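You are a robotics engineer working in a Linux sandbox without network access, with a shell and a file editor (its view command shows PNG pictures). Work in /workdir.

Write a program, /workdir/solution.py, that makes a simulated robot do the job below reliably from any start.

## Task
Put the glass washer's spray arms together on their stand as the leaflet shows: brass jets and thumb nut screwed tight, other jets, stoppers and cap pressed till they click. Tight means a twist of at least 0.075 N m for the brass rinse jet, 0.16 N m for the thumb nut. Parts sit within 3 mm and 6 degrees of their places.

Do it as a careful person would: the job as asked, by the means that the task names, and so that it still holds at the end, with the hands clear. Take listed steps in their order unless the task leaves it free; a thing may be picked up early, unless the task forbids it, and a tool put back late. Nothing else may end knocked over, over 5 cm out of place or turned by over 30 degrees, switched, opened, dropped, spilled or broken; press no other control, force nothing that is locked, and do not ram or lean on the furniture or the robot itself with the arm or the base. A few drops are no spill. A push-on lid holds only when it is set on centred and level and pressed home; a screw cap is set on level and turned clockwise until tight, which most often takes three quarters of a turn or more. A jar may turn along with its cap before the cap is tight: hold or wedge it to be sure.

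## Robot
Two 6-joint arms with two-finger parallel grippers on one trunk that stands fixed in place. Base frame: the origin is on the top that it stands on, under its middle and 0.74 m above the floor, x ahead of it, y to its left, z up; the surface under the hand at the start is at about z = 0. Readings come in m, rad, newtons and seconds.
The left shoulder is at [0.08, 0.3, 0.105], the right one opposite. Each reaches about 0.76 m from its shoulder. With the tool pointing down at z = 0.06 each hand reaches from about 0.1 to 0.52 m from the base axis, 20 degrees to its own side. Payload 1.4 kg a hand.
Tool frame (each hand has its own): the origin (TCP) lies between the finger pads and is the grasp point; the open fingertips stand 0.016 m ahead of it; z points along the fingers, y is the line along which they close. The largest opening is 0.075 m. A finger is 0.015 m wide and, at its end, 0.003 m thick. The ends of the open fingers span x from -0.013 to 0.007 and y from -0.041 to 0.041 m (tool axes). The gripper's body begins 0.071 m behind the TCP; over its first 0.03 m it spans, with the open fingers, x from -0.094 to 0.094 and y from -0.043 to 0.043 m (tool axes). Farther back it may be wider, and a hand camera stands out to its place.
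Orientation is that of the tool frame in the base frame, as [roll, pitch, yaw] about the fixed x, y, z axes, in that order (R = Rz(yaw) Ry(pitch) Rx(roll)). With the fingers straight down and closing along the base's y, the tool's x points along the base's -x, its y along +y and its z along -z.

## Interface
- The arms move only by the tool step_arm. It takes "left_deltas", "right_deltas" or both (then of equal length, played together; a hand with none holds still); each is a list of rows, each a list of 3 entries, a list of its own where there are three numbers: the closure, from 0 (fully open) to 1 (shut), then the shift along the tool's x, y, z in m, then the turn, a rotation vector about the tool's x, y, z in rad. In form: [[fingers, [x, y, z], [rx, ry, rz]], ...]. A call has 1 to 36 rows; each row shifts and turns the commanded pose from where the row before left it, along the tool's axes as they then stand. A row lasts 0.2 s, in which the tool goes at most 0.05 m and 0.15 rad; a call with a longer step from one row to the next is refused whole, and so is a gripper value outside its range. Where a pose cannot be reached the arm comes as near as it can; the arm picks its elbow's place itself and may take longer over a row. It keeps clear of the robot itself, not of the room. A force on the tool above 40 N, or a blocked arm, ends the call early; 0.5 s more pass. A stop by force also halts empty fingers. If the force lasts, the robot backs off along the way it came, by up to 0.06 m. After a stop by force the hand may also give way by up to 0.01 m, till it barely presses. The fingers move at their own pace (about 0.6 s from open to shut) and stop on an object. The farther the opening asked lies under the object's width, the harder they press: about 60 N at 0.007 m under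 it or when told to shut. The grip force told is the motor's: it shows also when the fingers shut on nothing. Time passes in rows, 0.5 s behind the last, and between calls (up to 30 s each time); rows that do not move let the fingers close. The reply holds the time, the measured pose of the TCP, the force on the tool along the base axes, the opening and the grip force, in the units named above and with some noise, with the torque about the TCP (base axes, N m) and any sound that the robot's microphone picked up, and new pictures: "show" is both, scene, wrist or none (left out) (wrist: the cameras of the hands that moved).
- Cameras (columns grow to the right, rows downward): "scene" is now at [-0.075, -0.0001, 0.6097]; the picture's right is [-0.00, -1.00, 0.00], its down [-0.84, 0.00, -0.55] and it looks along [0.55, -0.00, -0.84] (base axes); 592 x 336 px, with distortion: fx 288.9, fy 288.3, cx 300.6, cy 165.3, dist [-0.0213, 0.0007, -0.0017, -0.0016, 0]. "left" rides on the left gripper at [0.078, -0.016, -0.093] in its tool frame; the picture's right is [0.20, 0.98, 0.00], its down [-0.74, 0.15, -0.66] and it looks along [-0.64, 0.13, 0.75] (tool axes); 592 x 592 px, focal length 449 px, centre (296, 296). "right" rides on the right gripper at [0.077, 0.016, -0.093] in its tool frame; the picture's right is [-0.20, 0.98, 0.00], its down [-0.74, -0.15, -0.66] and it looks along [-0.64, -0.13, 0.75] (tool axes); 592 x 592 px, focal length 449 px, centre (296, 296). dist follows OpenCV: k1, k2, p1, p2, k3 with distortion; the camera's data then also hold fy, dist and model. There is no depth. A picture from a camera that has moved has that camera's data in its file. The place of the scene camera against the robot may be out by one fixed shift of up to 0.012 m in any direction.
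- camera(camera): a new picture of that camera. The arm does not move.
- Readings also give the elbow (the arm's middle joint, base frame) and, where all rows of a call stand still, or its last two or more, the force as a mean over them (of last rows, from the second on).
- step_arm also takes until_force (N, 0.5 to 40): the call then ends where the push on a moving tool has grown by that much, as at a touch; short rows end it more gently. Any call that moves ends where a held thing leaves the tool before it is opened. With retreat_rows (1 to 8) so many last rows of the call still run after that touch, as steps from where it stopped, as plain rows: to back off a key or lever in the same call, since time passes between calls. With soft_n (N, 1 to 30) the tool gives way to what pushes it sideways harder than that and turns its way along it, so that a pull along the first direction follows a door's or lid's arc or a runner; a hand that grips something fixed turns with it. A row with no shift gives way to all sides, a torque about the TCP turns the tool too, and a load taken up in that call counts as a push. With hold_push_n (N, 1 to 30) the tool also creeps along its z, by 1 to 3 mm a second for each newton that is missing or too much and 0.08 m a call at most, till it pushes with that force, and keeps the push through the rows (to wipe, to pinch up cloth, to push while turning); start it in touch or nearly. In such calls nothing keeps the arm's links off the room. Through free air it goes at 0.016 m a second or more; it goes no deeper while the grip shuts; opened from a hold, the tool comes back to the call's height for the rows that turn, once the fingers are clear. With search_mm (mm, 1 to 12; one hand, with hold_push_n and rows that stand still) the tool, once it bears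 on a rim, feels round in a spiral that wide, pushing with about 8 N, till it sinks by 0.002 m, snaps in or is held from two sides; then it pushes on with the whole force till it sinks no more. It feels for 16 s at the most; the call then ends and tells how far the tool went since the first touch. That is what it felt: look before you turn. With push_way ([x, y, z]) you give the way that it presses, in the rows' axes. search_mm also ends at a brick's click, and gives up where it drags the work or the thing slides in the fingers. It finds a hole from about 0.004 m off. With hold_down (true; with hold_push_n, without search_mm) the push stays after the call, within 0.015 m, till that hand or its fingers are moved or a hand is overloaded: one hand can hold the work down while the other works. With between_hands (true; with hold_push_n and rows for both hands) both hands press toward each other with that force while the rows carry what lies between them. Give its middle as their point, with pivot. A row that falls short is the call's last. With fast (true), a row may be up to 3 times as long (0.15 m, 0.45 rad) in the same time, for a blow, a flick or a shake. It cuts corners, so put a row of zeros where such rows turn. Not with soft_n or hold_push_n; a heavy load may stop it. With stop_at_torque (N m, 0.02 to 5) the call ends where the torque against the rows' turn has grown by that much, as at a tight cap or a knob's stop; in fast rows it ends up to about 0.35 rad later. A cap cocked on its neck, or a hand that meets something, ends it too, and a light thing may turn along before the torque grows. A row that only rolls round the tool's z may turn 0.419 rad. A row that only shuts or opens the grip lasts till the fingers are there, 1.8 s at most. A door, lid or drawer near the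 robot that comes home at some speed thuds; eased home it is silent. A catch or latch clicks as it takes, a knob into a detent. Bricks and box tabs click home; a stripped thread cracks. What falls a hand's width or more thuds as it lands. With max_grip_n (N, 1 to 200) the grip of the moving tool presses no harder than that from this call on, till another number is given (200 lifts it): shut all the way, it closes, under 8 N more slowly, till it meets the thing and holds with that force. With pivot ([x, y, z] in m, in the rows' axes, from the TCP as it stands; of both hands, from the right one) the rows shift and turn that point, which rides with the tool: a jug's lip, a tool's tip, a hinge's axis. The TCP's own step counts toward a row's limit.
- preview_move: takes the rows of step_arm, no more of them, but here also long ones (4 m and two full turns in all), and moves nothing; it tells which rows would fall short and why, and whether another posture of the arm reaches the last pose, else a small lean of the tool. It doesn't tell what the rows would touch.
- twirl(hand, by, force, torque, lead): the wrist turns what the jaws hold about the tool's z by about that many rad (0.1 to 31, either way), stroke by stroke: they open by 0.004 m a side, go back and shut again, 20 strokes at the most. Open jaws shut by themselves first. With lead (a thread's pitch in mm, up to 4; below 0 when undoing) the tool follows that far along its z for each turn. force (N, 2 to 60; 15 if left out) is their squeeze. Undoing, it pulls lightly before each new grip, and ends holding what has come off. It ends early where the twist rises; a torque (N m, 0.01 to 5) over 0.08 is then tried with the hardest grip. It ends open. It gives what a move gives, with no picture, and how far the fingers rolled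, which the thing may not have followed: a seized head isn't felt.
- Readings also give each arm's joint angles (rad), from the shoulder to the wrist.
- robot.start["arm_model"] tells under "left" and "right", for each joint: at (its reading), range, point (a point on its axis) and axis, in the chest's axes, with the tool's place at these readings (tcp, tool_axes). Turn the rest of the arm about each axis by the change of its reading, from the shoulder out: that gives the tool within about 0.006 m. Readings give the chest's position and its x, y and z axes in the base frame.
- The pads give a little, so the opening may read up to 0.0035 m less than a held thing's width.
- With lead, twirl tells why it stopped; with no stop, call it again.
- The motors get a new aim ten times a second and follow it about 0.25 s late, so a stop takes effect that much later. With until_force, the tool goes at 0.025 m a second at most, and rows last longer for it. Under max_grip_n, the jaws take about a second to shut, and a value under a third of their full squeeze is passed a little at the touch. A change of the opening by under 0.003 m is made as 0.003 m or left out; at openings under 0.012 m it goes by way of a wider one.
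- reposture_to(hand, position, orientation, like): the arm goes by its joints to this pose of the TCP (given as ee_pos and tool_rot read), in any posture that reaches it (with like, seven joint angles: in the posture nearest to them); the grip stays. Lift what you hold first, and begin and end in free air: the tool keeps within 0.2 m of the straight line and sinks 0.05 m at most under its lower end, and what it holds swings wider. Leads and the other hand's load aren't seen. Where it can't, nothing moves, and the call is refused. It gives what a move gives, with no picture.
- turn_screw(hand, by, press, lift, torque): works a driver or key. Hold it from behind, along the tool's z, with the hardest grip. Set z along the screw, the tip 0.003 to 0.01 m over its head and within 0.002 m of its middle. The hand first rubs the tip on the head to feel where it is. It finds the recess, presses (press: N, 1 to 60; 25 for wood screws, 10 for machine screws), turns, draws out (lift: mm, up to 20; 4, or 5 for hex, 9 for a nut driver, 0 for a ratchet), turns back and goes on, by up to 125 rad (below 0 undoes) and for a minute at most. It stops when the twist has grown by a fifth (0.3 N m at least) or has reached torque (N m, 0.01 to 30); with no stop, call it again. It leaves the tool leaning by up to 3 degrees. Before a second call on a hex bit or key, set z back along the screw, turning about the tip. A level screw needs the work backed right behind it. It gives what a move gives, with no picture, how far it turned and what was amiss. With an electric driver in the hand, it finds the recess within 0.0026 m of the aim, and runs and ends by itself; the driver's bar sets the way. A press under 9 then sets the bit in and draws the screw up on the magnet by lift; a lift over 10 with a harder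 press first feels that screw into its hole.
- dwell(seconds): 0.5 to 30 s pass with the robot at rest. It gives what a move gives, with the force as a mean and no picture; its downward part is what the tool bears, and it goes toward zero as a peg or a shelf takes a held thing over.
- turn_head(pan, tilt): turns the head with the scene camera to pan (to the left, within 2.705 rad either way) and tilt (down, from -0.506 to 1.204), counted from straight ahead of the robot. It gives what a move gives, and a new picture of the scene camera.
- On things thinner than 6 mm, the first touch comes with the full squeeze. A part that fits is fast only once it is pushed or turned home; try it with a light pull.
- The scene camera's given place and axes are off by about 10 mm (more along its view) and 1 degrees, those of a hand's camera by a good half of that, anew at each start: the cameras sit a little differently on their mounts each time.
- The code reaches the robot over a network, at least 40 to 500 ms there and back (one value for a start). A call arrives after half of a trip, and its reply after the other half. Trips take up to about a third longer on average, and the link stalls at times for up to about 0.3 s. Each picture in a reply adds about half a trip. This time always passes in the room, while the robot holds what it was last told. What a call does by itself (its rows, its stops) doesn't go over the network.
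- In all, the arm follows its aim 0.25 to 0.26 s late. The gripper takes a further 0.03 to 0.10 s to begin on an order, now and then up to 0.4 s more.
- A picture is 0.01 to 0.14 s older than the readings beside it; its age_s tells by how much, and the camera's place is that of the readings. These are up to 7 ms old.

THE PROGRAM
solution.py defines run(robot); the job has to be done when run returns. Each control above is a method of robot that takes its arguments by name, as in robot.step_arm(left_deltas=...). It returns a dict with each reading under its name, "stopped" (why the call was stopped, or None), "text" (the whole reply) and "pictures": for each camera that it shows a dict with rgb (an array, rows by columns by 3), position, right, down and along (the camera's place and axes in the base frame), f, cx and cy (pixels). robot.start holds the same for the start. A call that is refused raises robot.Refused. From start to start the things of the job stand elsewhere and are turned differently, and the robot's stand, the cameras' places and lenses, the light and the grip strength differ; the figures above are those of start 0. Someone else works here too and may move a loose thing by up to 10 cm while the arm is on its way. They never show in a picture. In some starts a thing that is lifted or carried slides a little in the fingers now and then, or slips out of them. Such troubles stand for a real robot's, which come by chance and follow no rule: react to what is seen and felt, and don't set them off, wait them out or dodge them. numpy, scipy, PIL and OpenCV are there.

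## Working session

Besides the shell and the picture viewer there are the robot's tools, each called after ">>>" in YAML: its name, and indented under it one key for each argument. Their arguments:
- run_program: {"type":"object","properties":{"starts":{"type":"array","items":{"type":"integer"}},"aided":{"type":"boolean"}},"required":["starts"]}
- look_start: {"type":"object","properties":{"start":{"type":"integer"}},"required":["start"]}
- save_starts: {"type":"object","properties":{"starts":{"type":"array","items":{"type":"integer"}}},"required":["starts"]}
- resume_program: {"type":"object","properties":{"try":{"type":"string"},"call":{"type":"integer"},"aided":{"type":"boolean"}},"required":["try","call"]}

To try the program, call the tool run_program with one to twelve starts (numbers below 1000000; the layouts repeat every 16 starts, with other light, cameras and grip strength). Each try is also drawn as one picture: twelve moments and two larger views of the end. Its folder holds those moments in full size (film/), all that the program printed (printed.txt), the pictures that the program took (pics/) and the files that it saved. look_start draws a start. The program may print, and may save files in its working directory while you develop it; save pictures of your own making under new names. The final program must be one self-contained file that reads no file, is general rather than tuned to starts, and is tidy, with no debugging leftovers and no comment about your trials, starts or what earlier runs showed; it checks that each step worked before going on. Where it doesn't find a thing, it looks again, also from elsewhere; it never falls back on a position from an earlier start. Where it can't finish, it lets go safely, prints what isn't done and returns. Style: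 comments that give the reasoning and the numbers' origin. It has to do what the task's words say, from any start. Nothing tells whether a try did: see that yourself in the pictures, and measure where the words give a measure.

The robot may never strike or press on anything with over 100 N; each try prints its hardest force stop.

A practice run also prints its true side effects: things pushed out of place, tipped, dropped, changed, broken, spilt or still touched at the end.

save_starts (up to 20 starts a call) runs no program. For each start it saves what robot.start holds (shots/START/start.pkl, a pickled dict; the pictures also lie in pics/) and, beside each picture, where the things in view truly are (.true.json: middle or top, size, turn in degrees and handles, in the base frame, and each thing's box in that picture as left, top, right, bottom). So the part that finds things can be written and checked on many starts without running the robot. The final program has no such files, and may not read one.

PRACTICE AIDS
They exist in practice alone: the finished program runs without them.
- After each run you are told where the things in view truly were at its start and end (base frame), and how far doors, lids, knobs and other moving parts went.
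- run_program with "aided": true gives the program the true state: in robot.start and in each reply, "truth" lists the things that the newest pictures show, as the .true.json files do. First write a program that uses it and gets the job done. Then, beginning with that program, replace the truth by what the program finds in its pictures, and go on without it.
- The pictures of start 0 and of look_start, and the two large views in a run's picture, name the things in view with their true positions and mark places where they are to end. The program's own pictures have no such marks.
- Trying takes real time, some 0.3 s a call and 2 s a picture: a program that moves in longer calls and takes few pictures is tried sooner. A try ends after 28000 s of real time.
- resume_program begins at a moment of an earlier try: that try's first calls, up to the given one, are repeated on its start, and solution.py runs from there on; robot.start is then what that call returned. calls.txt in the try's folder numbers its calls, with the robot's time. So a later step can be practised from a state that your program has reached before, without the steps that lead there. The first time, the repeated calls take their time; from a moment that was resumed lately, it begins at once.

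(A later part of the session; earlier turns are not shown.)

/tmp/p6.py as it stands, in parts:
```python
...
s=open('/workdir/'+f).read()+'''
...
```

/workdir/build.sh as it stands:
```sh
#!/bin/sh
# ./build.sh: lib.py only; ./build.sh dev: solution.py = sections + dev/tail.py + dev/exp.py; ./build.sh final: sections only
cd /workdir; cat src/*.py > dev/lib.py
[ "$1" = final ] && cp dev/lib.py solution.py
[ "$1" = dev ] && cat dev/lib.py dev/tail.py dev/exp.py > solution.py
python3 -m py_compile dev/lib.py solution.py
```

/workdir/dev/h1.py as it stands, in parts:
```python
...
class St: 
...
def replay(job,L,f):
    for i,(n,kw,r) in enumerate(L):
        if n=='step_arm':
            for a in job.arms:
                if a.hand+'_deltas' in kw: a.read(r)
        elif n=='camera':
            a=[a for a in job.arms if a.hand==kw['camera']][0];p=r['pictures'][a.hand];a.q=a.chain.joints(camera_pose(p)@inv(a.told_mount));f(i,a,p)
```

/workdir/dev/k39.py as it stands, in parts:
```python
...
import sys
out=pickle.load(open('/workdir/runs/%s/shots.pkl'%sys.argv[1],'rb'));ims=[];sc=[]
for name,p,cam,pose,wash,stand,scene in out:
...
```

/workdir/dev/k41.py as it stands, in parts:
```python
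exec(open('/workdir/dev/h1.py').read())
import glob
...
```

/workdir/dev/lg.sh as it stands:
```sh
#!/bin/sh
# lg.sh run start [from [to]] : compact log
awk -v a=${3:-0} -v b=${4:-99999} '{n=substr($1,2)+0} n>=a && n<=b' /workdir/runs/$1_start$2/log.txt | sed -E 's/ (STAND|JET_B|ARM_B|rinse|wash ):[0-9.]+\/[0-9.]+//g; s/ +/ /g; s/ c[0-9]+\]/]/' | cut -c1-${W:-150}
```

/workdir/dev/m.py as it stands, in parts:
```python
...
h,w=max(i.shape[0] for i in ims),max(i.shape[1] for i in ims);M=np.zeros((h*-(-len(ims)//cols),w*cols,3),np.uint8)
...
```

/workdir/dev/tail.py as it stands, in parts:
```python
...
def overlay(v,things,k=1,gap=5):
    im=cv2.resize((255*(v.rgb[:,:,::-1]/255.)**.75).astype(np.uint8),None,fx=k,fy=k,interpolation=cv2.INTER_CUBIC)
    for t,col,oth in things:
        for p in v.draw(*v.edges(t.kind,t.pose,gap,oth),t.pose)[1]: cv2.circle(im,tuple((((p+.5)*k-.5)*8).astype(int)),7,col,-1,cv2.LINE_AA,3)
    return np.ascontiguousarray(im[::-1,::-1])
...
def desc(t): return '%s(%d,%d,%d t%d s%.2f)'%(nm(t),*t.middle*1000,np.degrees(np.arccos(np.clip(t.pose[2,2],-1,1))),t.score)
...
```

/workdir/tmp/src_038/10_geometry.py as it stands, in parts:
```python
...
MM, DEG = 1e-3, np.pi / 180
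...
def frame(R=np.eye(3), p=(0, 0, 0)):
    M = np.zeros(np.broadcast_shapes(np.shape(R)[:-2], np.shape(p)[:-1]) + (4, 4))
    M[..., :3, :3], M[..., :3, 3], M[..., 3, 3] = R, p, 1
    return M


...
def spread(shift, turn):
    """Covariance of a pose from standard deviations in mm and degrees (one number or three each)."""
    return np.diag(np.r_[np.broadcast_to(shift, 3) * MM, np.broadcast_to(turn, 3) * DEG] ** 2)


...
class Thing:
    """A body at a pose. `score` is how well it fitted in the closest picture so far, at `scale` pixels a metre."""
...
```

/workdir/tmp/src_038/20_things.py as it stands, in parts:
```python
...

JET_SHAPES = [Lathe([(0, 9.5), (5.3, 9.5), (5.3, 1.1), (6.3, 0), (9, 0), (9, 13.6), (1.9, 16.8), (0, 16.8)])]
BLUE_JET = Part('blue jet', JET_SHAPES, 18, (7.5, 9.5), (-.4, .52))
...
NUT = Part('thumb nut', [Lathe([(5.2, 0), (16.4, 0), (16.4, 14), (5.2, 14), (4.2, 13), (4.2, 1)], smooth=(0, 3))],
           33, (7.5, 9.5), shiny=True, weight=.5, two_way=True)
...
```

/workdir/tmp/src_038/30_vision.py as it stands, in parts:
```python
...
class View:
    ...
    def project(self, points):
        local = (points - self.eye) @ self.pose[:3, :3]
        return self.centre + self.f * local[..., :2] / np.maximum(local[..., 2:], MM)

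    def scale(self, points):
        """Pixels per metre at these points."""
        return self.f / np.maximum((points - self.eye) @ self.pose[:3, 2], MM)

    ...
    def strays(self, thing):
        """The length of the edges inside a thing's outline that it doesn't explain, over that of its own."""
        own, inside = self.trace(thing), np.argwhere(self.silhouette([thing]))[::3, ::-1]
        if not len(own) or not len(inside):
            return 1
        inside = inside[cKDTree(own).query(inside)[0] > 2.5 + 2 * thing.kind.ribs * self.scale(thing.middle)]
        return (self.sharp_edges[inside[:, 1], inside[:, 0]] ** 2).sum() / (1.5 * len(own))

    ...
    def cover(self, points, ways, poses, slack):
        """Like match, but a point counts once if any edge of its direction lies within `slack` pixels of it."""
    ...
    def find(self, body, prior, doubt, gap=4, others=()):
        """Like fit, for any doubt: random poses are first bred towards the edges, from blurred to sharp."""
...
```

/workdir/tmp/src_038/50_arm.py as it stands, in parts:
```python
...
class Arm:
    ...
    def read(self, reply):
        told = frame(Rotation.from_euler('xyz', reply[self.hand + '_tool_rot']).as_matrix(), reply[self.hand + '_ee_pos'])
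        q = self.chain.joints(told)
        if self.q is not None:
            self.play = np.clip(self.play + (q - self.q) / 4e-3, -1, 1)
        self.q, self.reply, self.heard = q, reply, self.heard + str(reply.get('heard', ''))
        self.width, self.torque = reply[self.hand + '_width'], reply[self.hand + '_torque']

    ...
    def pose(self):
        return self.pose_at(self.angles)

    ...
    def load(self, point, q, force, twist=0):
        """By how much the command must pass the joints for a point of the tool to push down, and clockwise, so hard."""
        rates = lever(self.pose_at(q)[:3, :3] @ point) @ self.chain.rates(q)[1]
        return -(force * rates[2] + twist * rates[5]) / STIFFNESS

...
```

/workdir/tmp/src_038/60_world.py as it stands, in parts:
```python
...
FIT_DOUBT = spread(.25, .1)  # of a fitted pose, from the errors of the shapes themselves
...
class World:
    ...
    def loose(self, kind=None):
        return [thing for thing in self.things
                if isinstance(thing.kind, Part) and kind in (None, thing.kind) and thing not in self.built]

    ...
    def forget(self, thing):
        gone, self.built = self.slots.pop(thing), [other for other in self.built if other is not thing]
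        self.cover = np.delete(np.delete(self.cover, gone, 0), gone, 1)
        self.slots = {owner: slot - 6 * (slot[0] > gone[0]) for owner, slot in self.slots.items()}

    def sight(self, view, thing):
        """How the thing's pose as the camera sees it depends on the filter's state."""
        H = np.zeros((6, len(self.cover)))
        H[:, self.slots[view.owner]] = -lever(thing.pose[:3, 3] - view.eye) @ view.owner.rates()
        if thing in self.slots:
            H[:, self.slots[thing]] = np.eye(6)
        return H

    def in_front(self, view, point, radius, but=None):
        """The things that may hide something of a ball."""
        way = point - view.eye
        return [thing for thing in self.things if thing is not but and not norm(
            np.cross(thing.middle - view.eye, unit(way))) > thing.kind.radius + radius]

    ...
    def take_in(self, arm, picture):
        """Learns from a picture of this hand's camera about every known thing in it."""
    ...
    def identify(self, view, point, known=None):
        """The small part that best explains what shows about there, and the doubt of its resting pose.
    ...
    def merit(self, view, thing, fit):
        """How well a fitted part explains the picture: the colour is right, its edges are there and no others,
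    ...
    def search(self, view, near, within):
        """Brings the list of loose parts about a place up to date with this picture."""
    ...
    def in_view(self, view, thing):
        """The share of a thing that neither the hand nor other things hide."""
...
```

```bash
cd /workdir; W=170 dev/lg.sh 038 108 40 310 | grep -vE "seen|view|fit " | head -150
```

```text
[41 168s] at grasp wash arm(333,280,31 t0 s0.45) [ 0.5 -0. -0.4 -0.1 0.2 0.2]
[42 170s] width 0.0412 52.9
[44 179s] arrived [ 3.6 -1. -3.3 -0. -0.5 -0.4] cost 0.60 rise 10
[45 179s] look l d=[-0.3 0.3 -0.1 0.1 -0.1 0.1] HELD 0.59 p[15.4 -0. 26.3] ax[-0.65 0. -0.76]
[47 185s] over tip [ 1.1 -0.9 -11.2 -0.1 -0.1 0. ]
[51 192s] look l d=[-0.3 -0.2 -1.5 0.2 0.1 0.1] HELD 0.61 p[15.4 -0. 26.1] ax[-0.65 0. -0.76]
[51 192s] miss [-0.44 1.47] -0.9
[53 196s] look l d=[ 0.1 0. -0.1 0. 0. 0. ] HELD 0.61 p[15.4 -0. 26.1] ax[-0.65 0. -0.76]
[53 196s] miss [-0.04 0.26] 1.3
[54 200s] down [ 0.2 -0.9 85.8 -0.9 -0.4 -0.1]
[54 200s] SETBACK the wash arm does not go on
[56 205s] arrived [-0.2 0.4 1. 0.2 -0. -0. ] cost 2.11 rise 10
[57 205s] look l d=[ 0.1 -0.1 0.3 -0. -0. 0. ] HELD 0.60 p[15.5 -0. 26.1] ax[-0.65 0. -0.76]
[59 212s] over tip [ 0.6 -0.3 -13.3 -0. -0. -0. ]
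[62 217s] look l d=[-0.2 -0.2 -0.3 -0. 0. -0. ] HELD 0.61 p[15.5 -0.1 26. ] ax[-0.65 0. -0.76]
[62 217s] miss [-0.06 0.81] 1.5
[63 221s] down [-0.3 -2.1 86.3 -1.1 -0.4 -0.1]
[63 221s] SETBACK the wash arm does not go on
[65 227s] arrived [-1. 1.1 -0.2 0.3 0.1 -0.1] cost 3.61 rise 10
[66 227s] look l d=[ 0.1 0.1 0.2 -0. -0. 0.1] HELD 0.60 p[15.5 -0.1 26. ] ax[-0.65 0. -0.76]
[68 233s] over tip [ 0.4 -0.5 -13. 0.1 -0.1 -0.1]
[73 242s] look l d=[-0.4 -0.5 -0.2 0. 0.1 -0.1] HELD 0.61 p[15.5 -0.1 26. ] ax[-0.65 0. -0.76]
[73 242s] miss [-0.59 0.64] 1.6
[74 246s] down [ 0.7 -0.7 85.3 -1. -0.6 0. ]
[74 246s] SETBACK the wash arm does not go on
[77 254s] look l d=[ 1.3 0.3 -1.5 -0.1 -0. 0.2] HELD 0.62 p[15.6 -0.1 26. ] ax[-0.65 0. -0.76]
[78 258s] down [ 0.6 0. 1.6 -0. -0.6 0.1] cost 0.48 tilt 0
[81 263s] look l d=[-0.3 -0.9 -0.8 -0.3 -0. -0. ]
[81 263s] plan wash arm(220,-1,13 t1 s0.00) 0.1 right slip
[83 282s] arrived [-0.2 1. -0.2 0.2 0.1 -0.3]
[84 282s] look r d=[ 0.9 0.7 -2.1 -0.3 -0.3 -0.3]
[87 292s] at grasp wash arm(222,0,13 t1 s0.00) [ 0.6 0.5 1.1 0. -0.5 -0.4]
[88 294s] width 0.0412 52.8
[90 302s] arrived [ 0.1 2. -0.2 -0.1 -0.7 0.8] cost 0.68 rise 21
[91 302s] look r d=[ 1.5 -1.5 0.3 -0.1 0.1 0.2] HELD 0.61 p[ 9.5 -0. 31.2] ax[-0.34 -0. -0.94]
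[93 309s] over tip [ 0.6 0.7 -11.6 0.3 -0.2 0. ]
[96 313s] look r d=[-0.1 -0.2 -0.2 -0. 0. 0.1] HELD 0.66 p[ 9.5 -0.1 31.2] ax[-0.34 0. -0.94]
[96 313s] miss [-0.03 0.34] 3.1
[97 317s] down [-0.4 -1.1 76.4 -0.2 -0.1 -0. ]
[98 321s] down [-0.6 -1. 21.3 -0.2 0.1 -0.2]
[101 326s] look r d=[ 0.3 -0.2 0.3 0. -0.1 -0.1]
[101 326s] placed z 38.1 0.63
[101 326s] higher 1.4 0.64
[101 326s] plan blue jet(360,-448,16 t0 s0.00) 0.2 right press
[102 335s] arrived [ 5.1 1. -2.2 0.2 -0.7 0.9]
[103 335s] look r d=[-0.7 2.6 -0.5 0.1 -0.1 -0.3]
[104 342s] at grasp blue jet(364,-452,16 t0 s0.90) [ 0.6 -1. 0.2 -0.1 -0.3 -0.1]
[105 343s] width 0.0168 53.3
[107 352s] arrived [ 0.2 -0.6 -1. 0.1 0.6 -0.9] cost 0.14 rise 0
[108 352s] look r d=[-1.3 0.4 0.1 0. 0.1 0.1] HELD 0.69 p[ 1. -0. 20.6] ax[-0. -0. -1.]
[112 361s] look r d=[-0.1 -0.1 0. 0. -0. -0. ] HELD 0.68 p[ 0.9 -0.1 20.7] ax[-0. -0. -1.]
[112 361s] miss [-0.29 -0.76] 2.9
[113 365s] down [ 0.6 -0.4 1.4 -0. -0.3 -0.2]
[114 366s] >> heard snap
[114 366s] pressed 22 snap [2.7, 0.5, 20.9]
[118 372s] look r d=[ 0. -0.1 0.1 -0. 0. -0. ]
[118 372s] placed z 56.3 0.79
[118 372s] plan blue jet(290,-593,8 t0 s0.00) 0.2 right press
[119 379s] arrived [-0.3 -4.8 -2.6 -0.8 0.1 -0.1]
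[120 379s] look r d=[ 0.2 0.4 -1.2 0.2 -0.2 -0.2]
[122 386s] at grasp blue jet(293,-595,8 t0 s0.70) [ 0.3 0.8 0.5 0.9 -0.7 -0. ]
[123 388s] width 0.0166 52.9
[126 401s] arrived [ 0.3 -0.8 -1.6 0.2 -0.2 -0.1] cost 0.12 rise 0
[127 401s] look r d=[-1.5 1.4 0.4 -0.1 -0.2 0.3] HELD 0.73 p[ 0.6 -0. 20.6] ax[ 0.01 -0. -1. ]
[130 407s] look r d=[-0.3 0. -0.1 -0.1 0. 0. ] HELD 0.74 p[ 0.7 -0.1 20.5] ax[ 0.01 -0. -1. ]
[130 407s] miss [-1.32 0.11] 4.0
[132 411s] look r d=[-0. -0.1 -0. 0. -0. -0. ] HELD 0.77 p[ 0.7 -0.1 20.4] ax[ 0.01 0. -1. ]
[132 411s] miss [-1.24 0.18] 4.0
[134 414s] look r d=[-0.2 -0.1 -0.1 0. 0. -0. ] HELD 0.75 p[ 0.7 -0.2 20.4] ax[ 0.01 0. -1. ]
[134 414s] miss [-0.56 0.05] 4.1
[135 418s] down [-0.1 0.2 3.8 0.6 -0.6 0.2]
[136 420s] >> heard snap
[136 420s] pressed 22 snap [0.2, 0.6, 17.5]
[140 425s] look r d=[ 0.3 -0.2 0.1 0. -0.1 -0. ]
[140 425s] placed z 56.6 0.82
[140 425s] plan blue jet(273,-456,15 t0 s0.00) 0.3 right press
[141 433s] arrived [ 1. 0.3 -1. -0.2 0. 0.1]
[142 433s] look r d=[ 0.1 1. 0.9 0. 0.2 -0.1]
[143 439s] at grasp blue jet(273,-455,16 t0 s0.94) [ 2. -0. 0.9 -0. -0.5 0.1]
[144 441s] width 0.0164 53.2
[146 451s] arrived [ 2.2 -3.1 0.2 0.2 -0.4 -0.5] cost 0.03 rise 0
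[147 451s] look r d=[-0.4 0.1 -0.4 -0.1 0.2 -0. ] HELD 0.68 p[ 2.6 -0.1 21.3] ax[ 0. -0. -1.]
[151 460s] look r d=[-0.2 0. -0. 0. 0. -0. ] HELD 0.71 p[ 2.7 -0.1 21.2] ax[ 0. -0. -1.]
[151 460s] miss [ 0.04 -0.68] 3.1
[152 464s] down [ 0.5 -0.1 1.6 0. -0.6 -0.1]
[153 465s] >> heard snap
[153 465s] pressed 22 snap [0.4, -0.4, 20.7]
[157 471s] look r d=[ 0.1 0.1 -0. 0. 0. 0. ]
[157 471s] placed z 56.5 0.79
[157 471s] plan blue jet(494,-504,8 t0 s0.00) 0.6 right press
[158 478s] arrived [ 0.5 0.9 -2.2 -0.2 0.4 -0. ]
[159 478s] look r d=[ 1. -0.4 -1.4 -0.1 0.1 -0.1]
[160 484s] at grasp blue jet(498,-504,9 t1 s0.63) [ 0.8 0.5 -0.6 -0. 0. 0.4]
[161 485s] width 0.0168 52.9
[164 499s] arrived [-1.7 -0.2 0.1 0.3 -0. 0.2] cost 0.34 rise 0
[165 499s] look r d=[ 0.5 -0.1 0.5 -0. 0.2 0. ] HELD 0.59 p[ 0.3 -0.1 19.2] ax[-0. -0. -1.]
[170 511s] look r d=[ 0. -0.4 -0.2 0. 0. -0. ] HELD 0.63 p[ 0.2 -0.1 19.2] ax[ 0. -0. -1.]
[170 511s] miss [-0.12 -0.59] 2.7
[171 516s] down [ 0.2 -0.6 10.6 0.9 -0.9 0.1]
[172 520s] turned on 60 [-4.2 -0.2 10.7 0.3 1. -0.6]
[172 520s] SETBACK the blue jet does not go on
[174 528s] arrived [ 0.1 -0.6 0.2 0. -0.2 0.7] cost 0.72 rise 0
[175 528s] look r d=[-0.4 0.4 0.2 0.2 -0.1 0. ] HELD 0.59 p[ 0.3 -0.1 19.1] ax[ 0. -0. -1.]
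[177 533s] look r d=[-0.3 -0. 0. 0. 0. 0. ] HELD 0.62 p[ 0.3 -0.1 19.1] ax[ 0. -0. -1.]
[177 533s] miss [-1.35 0.08] 3.9
[180 538s] look r d=[ 0. -0.3 -0.1 -0. 0. -0. ] HELD 0.61 p[ 0.3 -0.1 19. ] ax[-0. -0. -1.]
[180 538s] miss [-0.33 0.04] 4.0
[181 543s] down [ 0.8 0.5 10.6 1. -1.2 0.1]
[182 547s] turned on 60 [-3.1 0.9 10.2 0.3 0.9 -0.6]
[182 547s] SETBACK the blue jet does not go on
[184 552s] arrived [ 0.2 1.2 -2.4 0.1 -0. 0. ] cost 1.44 rise 0
[185 552s] look r d=[ 0.6 -1.2 -0. 0.1 0.1 0. ] HELD 0.64 p[ 0.2 -0.1 19.2] ax[-0. -0. -1.]
[187 557s] look r d=[ 0.3 -0.3 0. 0. 0. -0. ] HELD 0.66 p[ 0.1 -0.1 19.3] ax[-0. -0. -1.]
[187 557s] miss [0.58 0.3 ] 2.0
[188 562s] down [ 0.9 0. 10.6 0.9 -1.3 -0. ]
[189 566s] turned on 60 [ 0.6 3.8 10.5 0.6 -0.3 -0.7]
[189 566s] SETBACK the blue jet does not go on
[192 576s] look r d=[-1.5 -0.9 -0.6 -0. -0.1 0. ] HELD 0.64 p[ 0.1 -0.1 19.3] ax[ 0. -0. -1.]
[193 580s] down [-1.7 -1.7 1.4 -0. -0. 0.2] cost 0.01 tilt 0
[196 584s] look r d=[ 0.5 -0. -0.2 0. -0. -0.1] +blue jet(207,-1,10 t0 s0.68) -blue jet(206,0,8 t0 s0.00)
[196 584s] plan blue jet(207,-1,10 t0 s0.68) 0.3 right press
[197 593s] arrived [-3.1 -1.5 1. -0.3 0.4 -0. ]
[198 593s] look r d=[ 0.3 -0.2 -0. 0. 0. -0. ]
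[200 600s] at grasp blue jet(207,-1,10 t0 s0.69) [ 1. -0.3 1.1 -0. -0.9 -0. ]
[201 602s] width 0.0168 52.9
[203 609s] arrived [ 0.3 1.9 -2.3 0.1 -0.3 0.2] cost 1.54 rise 0
[204 609s] look r d=[-0.1 0.4 0.6 0.1 -0.1 -0. ] HELD 0.65 p[ 1.7 -0.1 21.4] ax[ 0. -0. -1.]
[206 613s] look r d=[-0.1 0.2 0.1 0. -0. 0. ] HELD 0.65 p[ 1.7 -0.1 21.2] ax[ 0.01 -0. -1. ]
[206 613s] miss [-0.92 1.05] 2.6
[210 620s] look r d=[-0.1 -0.1 -0. -0. 0. 0. ] HELD 0.64 p[ 1.7 -0.1 21.2] ax[ 0.01 -0. -1. ]
[210 620s] miss [-0.54 1.12] 3.0
[213 626s] look r d=[ 0.1 -0. 0.1 0. -0. 0. ] HELD 0.64 p[ 1.7 -0.1 21.2] ax[ 0.01 -0. -1. ]
[213 626s] miss [-0.44 1.05] 3.0
[214 630s] down [ 1.1 0.5 11.2 0.9 -0.9 -0.1]
[215 634s] turned on 60 [-0.1 3.2 10.3 0.9 0.4 -0.6]
[215 634s] SETBACK the blue jet does not go on
[217 643s] arrived [ 1.8 -0.5 -0.7 -0.1 -0.1 -0. ] cost 0.71 rise 0
[218 643s] look r d=[-0.3 0.7 -0. -0.1 -0.1 0.2] HELD 0.61 p[ 1.6 -0.1 21.4] ax[ 0. -0. -1.]
[220 648s] look r d=[-0.2 -0.3 -0. -0. 0. -0. ] HELD 0.66 p[ 1.4 -0.1 21.6] ax[ 0.01 -0. -1. ]
[220 648s] miss [-1.58 0.66] 2.2
[225 658s] look r d=[ 0.1 -0. 0. 0. -0. -0. ] HELD 0.67 p[ 1.3 -0.1 21.7] ax[ 0.01 -0. -1. ]
[225 658s] miss [-1.7 1.05] 2.2
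[229 666s] look r d=[-0.1 0. 0.1 0. 0. -0. ] HELD 0.64 p[ 1.3 -0.2 21.8] ax[ 0.01 -0. -1. ]
[229 666s] miss [-0.48 -0. ] 2.5
[230 671s] down [ 0.8 0.3 10.2 0.9 -1. -0.3]
[231 675s] turned on 60 [-3.9 0.5 9.7 0.3 1. -0.5]
[231 675s] SETBACK the blue jet does not go on
[233 680s] arrived [ 0.4 0.1 0.2 0.1 -0.5 -0.1] cost 1.60 rise 0
[234 680s] look r d=[ 0.1 -0.9 0.2 0.1 0.1 -0.2] HELD 0.63 p[ 1.5 -0.1 21.7] ax[ 0. -0. -1.]
[237 687s] look r d=[ 0.2 -0.4 0.1 -0. 0. -0. ] HELD 0.64 p[ 1.4 -0.1 21.7] ax[ 0.01 -0. -1. ]
```

```bash
cd /workdir; cat dev/tail.py; cat dev/lg.sh
```

```text
# ---- development only
import pickle,io,time,os,sys,traceback
np.set_printoptions(suppress=True,linewidth=200,precision=2)
G=globals();KEEP=True
class Pk(pickle.Pickler):
    def persistent_id(s,o):
        if isinstance(o,Rec): return 'robot'
        if isinstance(o,(type,Body)):
            for n,x in G.items():
                if x is o and (isinstance(o,Body) or o.__module__==Body.__module__): return n
class Un(pickle.Unpickler):
    def persistent_load(s,n): return REC if n=='robot' else G[n]
class Rec:
    def __init__(s,robot): s.robot,s.start,s.Refused,s.n,s.log,s.t=robot,robot.start,robot.Refused,0,[],0
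    def __getattr__(s,n):
        def f(**k):
            if s.t>3600: raise RuntimeError('dev time cap')
            r=getattr(s.robot,n)(**k);s.n+=1;s.t=r.get('time',s.t);s.log.append((n,k,r))
            if r.get('stopped'): say('STOPPED',n,r['stopped'])
            for key in r:
                if 'heard' in key or 'out of reach' in key: say('  >>',key,r[key])
            return r
        return f
def say(*a): print('[%d %.0fs c%.0f]'%(REC.n,REC.t,time.process_time()),*a,file=LOG,flush=True)
def save(job,name):
    with open('ck_%d_%s.pkl'%(REC.n,name.replace(' ','_')),'wb') as f: Pk(f).dump((job,REC.n,REC.start))
def load(path):
    job,REC.n,REC.start=Un(open(path,'rb')).load();return job
def overlay(v,things,k=1,gap=5):
    im=cv2.resize((255*(v.rgb[:,:,::-1]/255.)**.75).astype(np.uint8),None,fx=k,fy=k,interpolation=cv2.INTER_CUBIC)
    for t,col,oth in things:
        for p in v.draw(*v.edges(t.kind,t.pose,gap,oth),t.pose)[1]: cv2.circle(im,tuple((((p+.5)*k-.5)*8).astype(int)),7,col,-1,cv2.LINE_AA,3)
    return np.ascontiguousarray(im[::-1,::-1])
def nm(t): return getattr(t.kind,'name',None) or [n for n,x in G.items() if x is t.kind][0]
def desc(t): return '%s(%d,%d,%d t%d s%.2f)'%(nm(t),*t.middle*1000,np.degrees(np.arccos(np.clip(t.pose[2,2],-1,1))),t.score)
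SC=np.array([1000]*3+[57.3]*3)
_look=Hands.look
def look(self,arm,*a,**k):
    p0=arm.pose_at(arm.angles);a0=arm.angles;before=set(self.world.things);v=_look(self,arm,*a,**k);w=self.world
    o='look %s d=%s'%(arm.hand[0],(offset(arm.pose_at(a0),p0)*SC).round(1))+' '+' '.join('%s:%.2f/%.2f'%(nm(t)[:5],f.score,f.all_round) for t,f in v.fits.items() if f.score and t.kind.radius>.05)
    if arm.held: h=arm.held;o+=' HELD %.2f p%s ax%s'%(h.score,(h.pose[:3,3]*1000).round(1),(h.pose[:3,2]).round(3))
    o+=''.join(' +'+desc(t) for t in w.things if t not in before)+''.join(' -'+desc(t) for t in before if t not in w.slots)
    say(o);free=v.free;v.free=np.ones_like(free)
    L=[(t,(0,255,0) if isinstance(t.kind,Part) else (0,0,255),w.in_front(v,t.middle,t.kind.radius,t)+arm.fingers()) for t in v.fits if t in w.slots]
    if arm.held: L.append((Thing(arm.held.kind,arm.pose@arm.held.pose),(0,255,255),arm.fingers()))
    im=overlay(v,L,1.5);v.free=free;cv2.putText(im,str(REC.n),(5,25),0,.9,(0,255,255),2);cv2.imwrite('v%03d.jpg'%REC.n,im);return v
Hands.look=look
_follow=Arm.follow;MOVES=[]
def follow(self,path,pace=.015,free=True,**k):
    q=self.timed(path,pace,k.get('fast',False));b=self.bias;r=_follow(self,path,pace,free,**k)
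    if free and not r: MOVES.append((REC.n,self.hand,q,self.angles,b))
    return r
Arm.follow=follow
real_run=run
def run(robot):
    global REC,LOG
    REC=Rec(robot);LOG=open('log.txt','w')
    try: experiment(REC)
    except Exception: traceback.print_exc(file=LOG);traceback.print_exc(limit=-2)
    finally:
        say('end');pickle.dump(MOVES,open('moves.pkl','wb'));pickle.dump((REC.start,[(n,k,{a:({c:{x:y for x,y in p.items() if x!='rgb' or KEEP} for c,p in b.items()} if a=='pictures' else b) for a,b in r.items()}) for n,k,r in REC.log]),open('log.pkl','wb'))
#!/bin/sh
# lg.sh run start [from [to]] : compact log
awk -v a=${3:-0} -v b=${4:-99999} '{n=substr($1,2)+0} n>=a && n<=b' /workdir/runs/$1_start$2/log.txt | sed -E 's/ (STAND|JET_B|ARM_B|rinse|wash ):[0-9.]+\/[0-9.]+//g; s/ +/ /g; s/ c[0-9]+\]/]/' | cut -c1-${W:-150}
```

```bash
cd /workdir; W=190 dev/lg.sh 038 108 237 335 | grep -E "plan|SETBACK|placed|at grasp|down|\+blue|heard"; ls runs/038_start108/ | head -100 | tr '\n' ' '; cat dev/m.py
```

```text
[238 691s] down [ 0.7 -0.1 10.8 0.7 -0.8 -0.1]
[239 695s] SETBACK the blue jet does not go on
[243 706s] down [-0.4 -0.2 1.5 -0.3 0.1 0.3] cost 0.00 tilt 0
[246 711s] plan blue jet(210,0,8 t0 s0.65) 0.3 left press
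[250 736s] at grasp blue jet(210,0,8 t0 s0.65) [ 0.8 -0.1 -0.7 -0. -0.2 0.1]
[259 757s] down [ 0.7 -2.5 10.4 -1.3 -1.1 -0.6]
[259 757s] SETBACK the blue jet does not go on
[268 777s] down [ 1. -3.3 10.6 -1.4 -1.2 -0.4]
[268 777s] SETBACK the blue jet does not go on
[277 797s] down [-0.6 -2.5 10.2 -1.4 -0.8 -0.5]
[277 797s] SETBACK the blue jet does not go on
[281 810s] down [ 1.4 -2.9 1.8 -0.5 -0.3 -0.2] cost 0.54 tilt 10
[284 814s] look l d=[-0.4 0.7 -0.8 0. -0. 0. ] +blue jet(211,-2,8 t179 s0.66) -blue jet(212,-3,8 t0 s0.00)
[284 814s] plan blue jet(211,-2,8 t179 s0.66) 0.5 left rest
[288 839s] at grasp blue jet(212,-3,8 t179 s0.74) [-0.5 0.4 0.8 0.4 -0.3 -0.1]
[293 854s] down [-1.5 4.3 -2.4 1.2 0.2 0.3] cost 1.96 tilt 110
[296 859s] plan blue jet(159,-59,8 t90 s0.65) 1.6 right rest
[299 884s] SETBACK no blue jet shows there
[302 907s] plan blue jet(204,22,8 t0 s0.00) 0.4 left press
[304 924s] look l d=[ 0.5 -0.8 0.4 -0.3 -0.2 0.1] +blue jet(206,20,8 t89 s0.63) -blue jet(204,22,8 t0 s0.00)
[304 924s] SETBACK the blue jet lies otherwise
[305 924s] plan blue jet(206,20,8 t89 s0.63) 1.1 right rest
[310 972s] at grasp blue jet(206,21,8 t90 s0.82) [ 0.1 -1.5 -0.5 -0.5 -0.2 -0.5]
[315 986s] down [ 2.7 1.6 0.8 1.1 -0.5 0. ] cost 1.78 tilt 20
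[318 991s] look r d=[-1.4 -0.7 -0.5 -0. -0. 0. ] +blue jet(170,-55,8 t0 s0.72) -blue jet(170,-55,8 t0 s0.00)
[318 991s] plan blue jet(170,-55,8 t0 s0.72) 0.4 left press
[322 1018s] at grasp blue jet(171,-54,8 t0 s0.82) [-0.9 -1.6 0.8 -0.6 -0.1 0.1]
[329 1038s] down [ 0.1 -0.2 6.1 -0.5 -0.4 0. ]
[330 1042s] >> heard snap
[335 1049s] placed z 55.7 0.70
[335 1049s] plan orange jet(200,-458,16 t0 s0.00) 0.3 right press
calls.txt ck_101_wash_arm.pkl ck_118_blue_jet.pkl ck_140_blue_jet.pkl ck_157_blue_jet.pkl ck_335_blue_jet.pkl ck_353_orange_jet.pkl ck_36_ring.pkl ck_376_orange_jet.pkl ck_403_stopper.pkl ck_419_stopper.pkl ck_437_sleeve.pkl ck_454_ring.pkl ck_483_rinse_arm.pkl ck_542_brass_jet.pkl ck_604_brass_jet.pkl ck_654_brass_jet.pkl ck_718_brass_jet.pkl ck_734_ring.pkl ck_817_thumb_nut.pkl ck_838_red_cap.pkl film film.png log.pkl log.txt moves.pkl pics printed.txt solution.py v005.jpg v007.jpg v009.jpg v012.jpg v014.jpg v016.jpg v020.jpg v025.jpg v031.jpg v036.jpg v039.jpg v045.jpg v051.jpg v053.jpg v057.jpg v062.jpg v066.jpg v073.jpg v077.jpg v081.jpg v084.jpg v091.jpg v096.jpg v101.jpg v103.jpg v108.jpg v112.jpg v118.jpg v120.jpg v127.jpg v130.jpg v132.jpg v134.jpg v140.jpg v142.jpg v147.jpg v151.jpg v157.jpg v159.jpg v165.jpg v170.jpg v175.jpg v177.jpg v180.jpg v185.jpg v187.jpg v192.jpg v196.jpg v198.jpg v204.jpg v206.jpg v210.jpg v213.jpg v218.jpg v220.jpg v225.jpg v229.jpg v234.jpg v237.jpg v242.jpg v246.jpg v249.jpg v254.jpg v258.jpg v262.jpg v267.jpg v271.jpg v276.jpg v280.jpg v284.jpg v286.jpg import sys,cv2,numpy as np
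# m.py out cols scale files...
out,cols,k=sys.argv[1],int(sys.argv[2]),float(sys.argv[3]);ims=[cv2.resize(cv2.imread(f),None,fx=k,fy=k,interpolation=cv2.INTER_AREA) for f in sys.argv[4:]]
h,w=max(i.shape[0] for i in ims),max(i.shape[1] for i in ims);M=np.zeros((h*-(-len(ims)//cols),w*cols,3),np.uint8)
for i,im in enumerate(ims): M[i//cols*h:i//cols*h+im.shape[0],i%cols*w:i%cols*w+im.shape[1]]=im
cv2.imwrite(out,M)
```

```bash
cd /workdir; cat dev/h1.py; python3 - <<'E'
import pickle,cv2,numpy as np
st,log=pickle.load(open('runs/038_start108/log.pkl','rb'))
ims=[]
for n in (120,142,159,196,198,246,249,284,286,320):
    name,k,r=log[n-1]
    if 'pictures' in r and r['pictures']:
        p=list(r['pictures'].values())[0]['rgb']; im=np.ascontiguousarray(p[::-1,::-1,::-1]); cv2.putText(im,str(n),(5,25),0,.9,(0,255,255),2); ims.append(im); cv2.imwrite('tmp/p%d.png'%n,im)
    else: print(n,name)
E
python3 dev/m.py tmp/m.jpg 4 .75 tmp/p{120,142,159,196,198,246,249,284}.png
```

```text
import sys,pickle,os;os.makedirs('/workdir/tmp/fk',exist_ok=True);os.chdir('/workdir/tmp/fk')
exec(compile(open('/workdir/dev/lib.py').read()+open('/workdir/dev/tail.py').read(),'lib','exec'))
class St: 
    start=None;Refused=Exception
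REC=Rec(St);LOG=sys.stdout
def replay(job,L,f):
    for i,(n,kw,r) in enumerate(L):
        if n=='step_arm':
            for a in job.arms:
                if a.hand+'_deltas' in kw: a.read(r)
        elif n=='camera':
            a=[a for a in job.arms if a.hand==kw['camera']][0];p=r['pictures'][a.hand];a.q=a.chain.joints(camera_pose(p)@inv(a.told_mount));f(i,a,p)
320 step_arm
```

View /workdir/tmp/m.jpg

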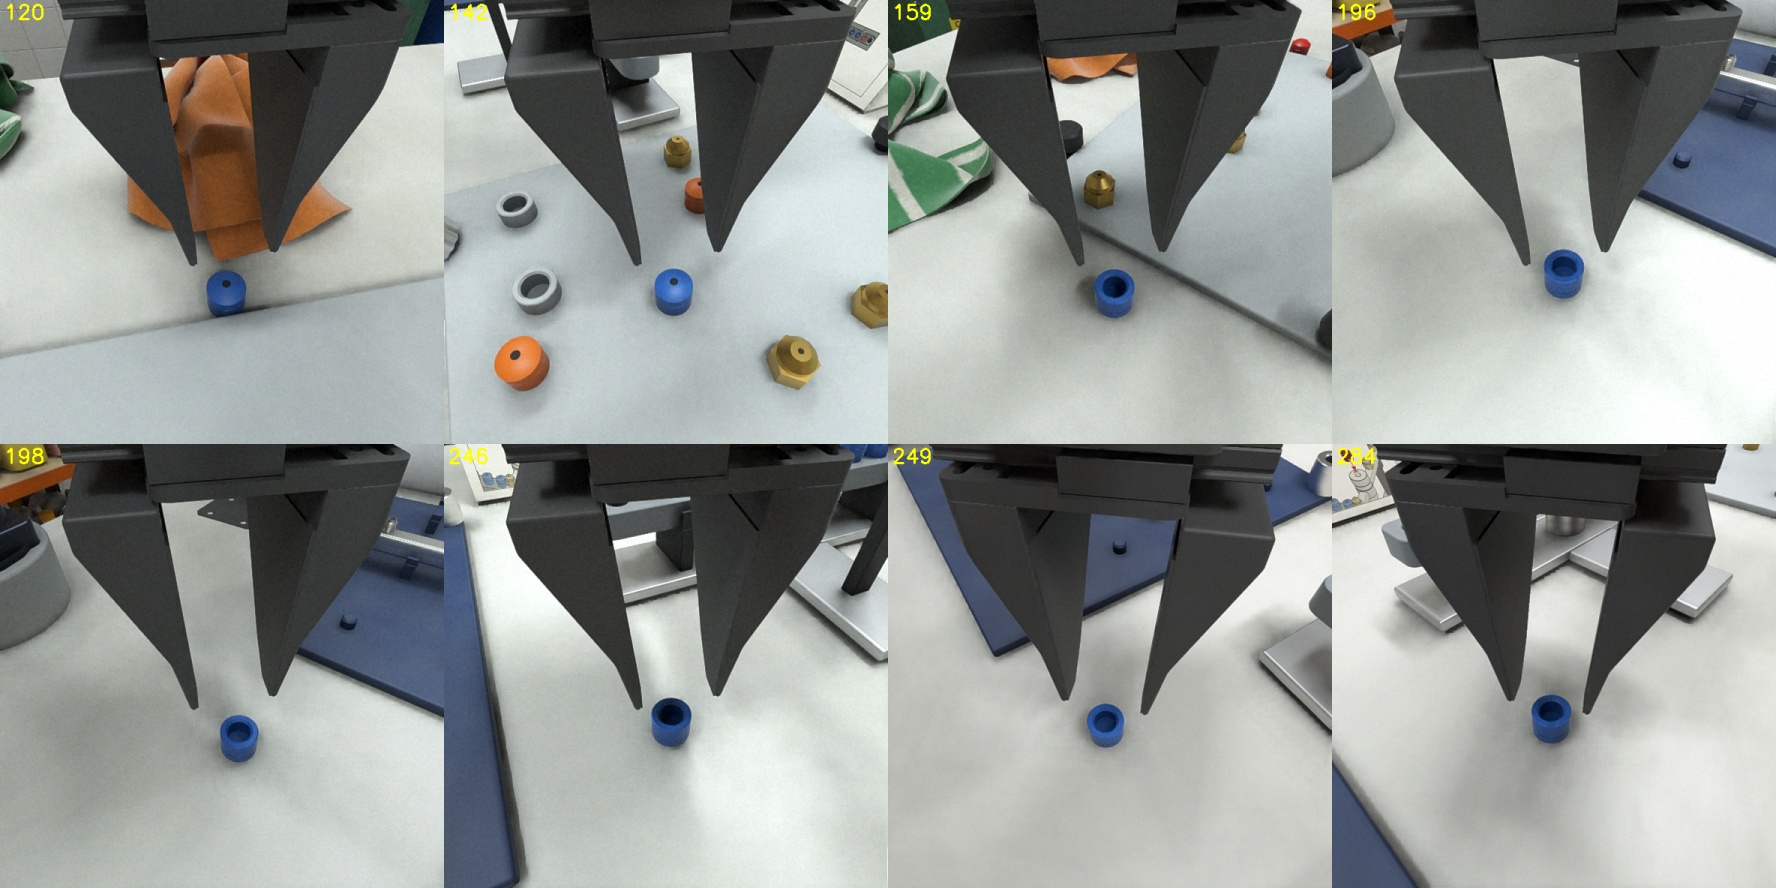

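```bash
cd /workdir; ./build.sh; cat > dev/k50.py <<'E'
exec(open('/workdir/dev/h1.py').read())
R='/workdir/runs/038_start108/'
st,L=pickle.load(open(R+'log.pkl','rb'));St.start=st
job=load(R+'ck_157_blue_jet.pkl');w=job.world
def f(i,a,p):
    n=157+i+1
    if n not in (159,196,198,246,249,284): return
    a.held=None
    v=w.take_in(a,p)
    pt={159:(498,-504,9),196:(207,-1,9),198:(207,-1,9),246:(210,0,8),249:(210,0,8),284:(211,-2,8)}[n];pt=np.array(pt)*MM
    for t in w.loose():
        if norm(t.middle-pt)<.02: w.forget(t)
    t,d=w.identify(v,pt)
    print(n,desc(t))
    H=w.sight(v,Thing(None,frame(p=pt)));unsure=H@w.cover@H.T*np.outer(*[[0,0,1,1,1,0]]*2)+FIT_DOUBT+spread((0,0,1.5),0)
    ims=[]
    for M in t.pose,t.flipped:
        fit=v.find(t.kind,M,d+unsure,3,());th=Thing(t.kind,fit.pose)
        print('   ',desc(th),'fit %.2f %.2f %.2f strays %.2f merit %.2f'%(fit.score,fit.all_round,fit.closed,v.strays(th),w.merit(v,th,fit)))
        im=overlay(v,[(th,(0,255,0),())],4,3);u=((592-v.project(th.middle))*4).astype(int);ims.append(im[u[1]-170:u[1]+170,u[0]-170:u[0]+170])
    cv2.imwrite('/workdir/tmp/q%d.png'%n,np.vstack(ims))
replay(job,L[157:290],f)
E
python3 dev/k50.py; python3 dev/m.py tmp/m.jpg 6 .9 tmp/q{159,196,198,246,249,284}.png
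```

```text
159 blue jet(499,-503,8 t180 s0.67)
    blue jet(499,-503,7 t179 s0.00) fit 0.69 0.65 0.54 strays 0.03 merit 0.66
    blue jet(499,-504,9 t0 s0.00) fit 0.74 0.70 0.66 strays 0.34 merit 0.64
196 blue jet(206,-1,8 t0 s0.66)
    blue jet(206,-1,9 t0 s0.00) fit 0.75 0.71 0.66 strays 0.30 merit 0.66
    blue jet(206,-1,7 t179 s0.00) fit 0.68 0.64 0.53 strays 0.04 merit 0.65
198 blue jet(206,-1,8 t180 s0.73)
    blue jet(206,-1,8 t179 s0.00) fit 0.75 0.68 0.62 strays 0.02 merit 0.73
    blue jet(206,-1,10 t0 s0.00) fit 0.78 0.73 0.69 strays 0.30 merit 0.69
246 blue jet(210,0,8 t0 s0.68)
    blue jet(209,0,9 t0 s0.00) fit 0.77 0.70 0.69 strays 0.30 merit 0.68
    blue jet(209,0,7 t179 s0.00) fit 0.68 0.58 0.48 strays 0.03 merit 0.61
249 blue jet(209,-1,8 t179 s0.73)
    blue jet(209,-1,8 t179 s0.00) fit 0.71 0.68 0.61 strays 0.01 merit 0.73
    blue jet(209,0,10 t0 s0.00) fit 0.74 0.72 0.63 strays 0.34 merit 0.63
284 blue jet(212,-4,8 t180 s0.63)
    blue jet(212,-4,7 t179 s0.00) fit 0.67 0.63 0.51 strays 0.03 merit 0.64
    blue jet(212,-4,10 t0 s0.00) fit 0.73 0.71 0.62 strays 0.29 merit 0.63
```

View /workdir/tmp/m.jpg

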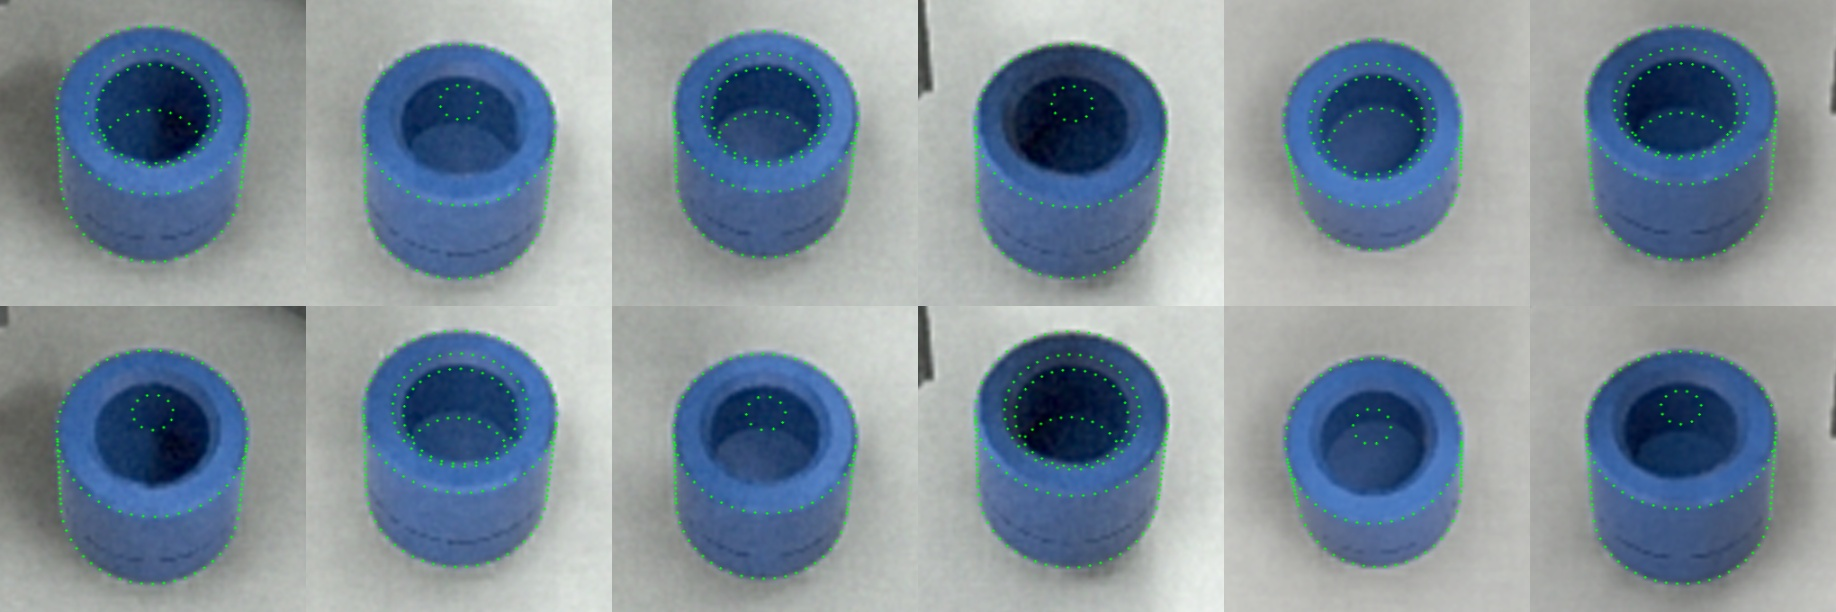

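```bash
cd /workdir; sed -i 's/(1.9, 16.8), (0, 16.8)\])\]/(1.9, 16.8), (0, 16.8)], smooth=(3,))]/' src/20_things.py; ./build.sh; cat > dev/k51.py <<'E'
exec(open('/workdir/dev/h1.py').read())
import glob,re
R='/workdir/runs/%s/'%sys.argv[1]
st,L=pickle.load(open(R+'log.pkl','rb'));St.start=st
cks=sorted((int(re.search(r'ck_(\d+)',f).group(1)),f) for f in glob.glob(R+'ck_*'))
out=[]
for (n0,ck),(n1,_) in zip(cks,cks[1:]):
    try: job=load(ck)
    except Exception as e: print('skip',e);continue
    w=job.world;done=[]
    def f(i,a,p):
        if done: return
        done.append(1);a.held=None
        v=w.take_in(a,p)
        for t in w.loose():
            if t.kind.long or t not in v.fits or w.in_view(v,t)<.8 or v.scale(t.middle)<1700: continue
            t2,d=w.identify(v,t.middle,t)
            if not t2.kind or t2.kind.two_way or abs(t2.pose[2,2])<.8: continue
            pt=t2.middle
            H=w.sight(v,Thing(None,frame(p=pt)));unsure=H@w.cover@H.T*np.outer(*[[0,0,1,1,1,0]]*2)+FIT_DOUBT+spread((0,0,1.5),0)
            row=[]
            for M in sorted((t2.pose,t2.flipped),key=lambda M:-M[2,2]):
                fit=v.find(t2.kind,M,d+unsure,3,w.in_front(v,pt,NUT.radius,t));th=Thing(t2.kind,fit.pose)
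                row+=[w.merit(v,th,fit),v.strays(th)]
            u=v.project(pt).astype(int);r=int(v.scale(pt)*.016)
            im=cv2.resize(cv2.getRectSubPix(v.rgb,(2*r,2*r),tuple(map(float,u)))[::-1,::-1,::-1],(96,96))
            out.append((t2.kind.name,v.scale(pt),row,im,sys.argv[1],n0+i+1))
    replay(job,L[n0:n1],f)
pickle.dump(out,open('/workdir/tmp/flip_%s.pkl'%sys.argv[1],'wb'));print(sys.argv[1],len(out))
E
ls runs | grep -E "^03[458]" | tr '\n' ' '; nproc; time (ls runs | grep -E "^03[458]_" | grep -v 105 | xargs -P 4 -n 1 timeout 200 python3 dev/k51.py 2>&1 | tail -20)
```

```text
034_start101 034_start102 034_start97 034_start98 035_start103 035_start105 035_start106 035_start107 038_start108 038_start109 038_start110 038_start111 2
034_start101 29
034_start97 29
034_start98 29
034_start102 24
035_start103 29
035_start106 35
035_start107 29
038_start108 29
038_start109 25
038_start110 29
038_start111 41
real	7m45.686s
user	13m57.644s
sys	0m59.484s
```

```bash
cd /workdir; python3 - <<'E'
import pickle,glob,numpy as np,cv2
D=sum((pickle.load(open(f,'rb')) for f in sorted(glob.glob('tmp/flip_*.pkl'))),[])
for k in set(d[0] for d in D):
    A=np.array([d[2] for d in D if d[0]==k]);up=A[:,0]>A[:,2]
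    print(k,len(A),'up',up.sum(),'strays of upright winners pct',np.percentile(A[up,1],[50,90,100]).round(2),'margin',np.percentile((A[:,0]-A[:,2])[up],[0,10,50]).round(2))
S=sorted([d for d in D],key=lambda d:d[2][0]-d[2][2]-.6*(d[2][1]-d[2][3]))[:48]
ims=[]
for d in S:
    im=np.zeros((150,140,3),np.uint8);im[:110,:110]=cv2.resize(d[3],(110,110))
    cv2.putText(im,'U %.2f s%.2f'%tuple(d[2][:2]),(2,125),0,.5,(255,255,255));cv2.putText(im,'F %.2f s%.2f'%tuple(d[2][2:]),(2,143),0,.5,(255,255,255));ims.append(im)
cv2.imwrite('tmp/m.jpg',np.vstack([np.hstack(ims[i:i+12]) for i in range(0,48,12)]))
E
```

```text
blue jet 58 up 55 strays of upright winners pct [0.04 0.1  0.17] margin [0.1  0.26 0.33]
brass jet 158 up 158 strays of upright winners pct [0.05 0.12 0.17] margin [0.03 0.22 0.41]
orange jet 49 up 49 strays of upright winners pct [0.05 0.09 0.15] margin [0.18 0.26 0.33]
stopper 28 up 28 strays of upright winners pct [0.03 0.17 0.2 ] margin [0.09 0.14 0.46]
red cap 35 up 35 strays of upright winners pct [0.12 0.19 0.33] margin [0.03 0.15 0.24]
```

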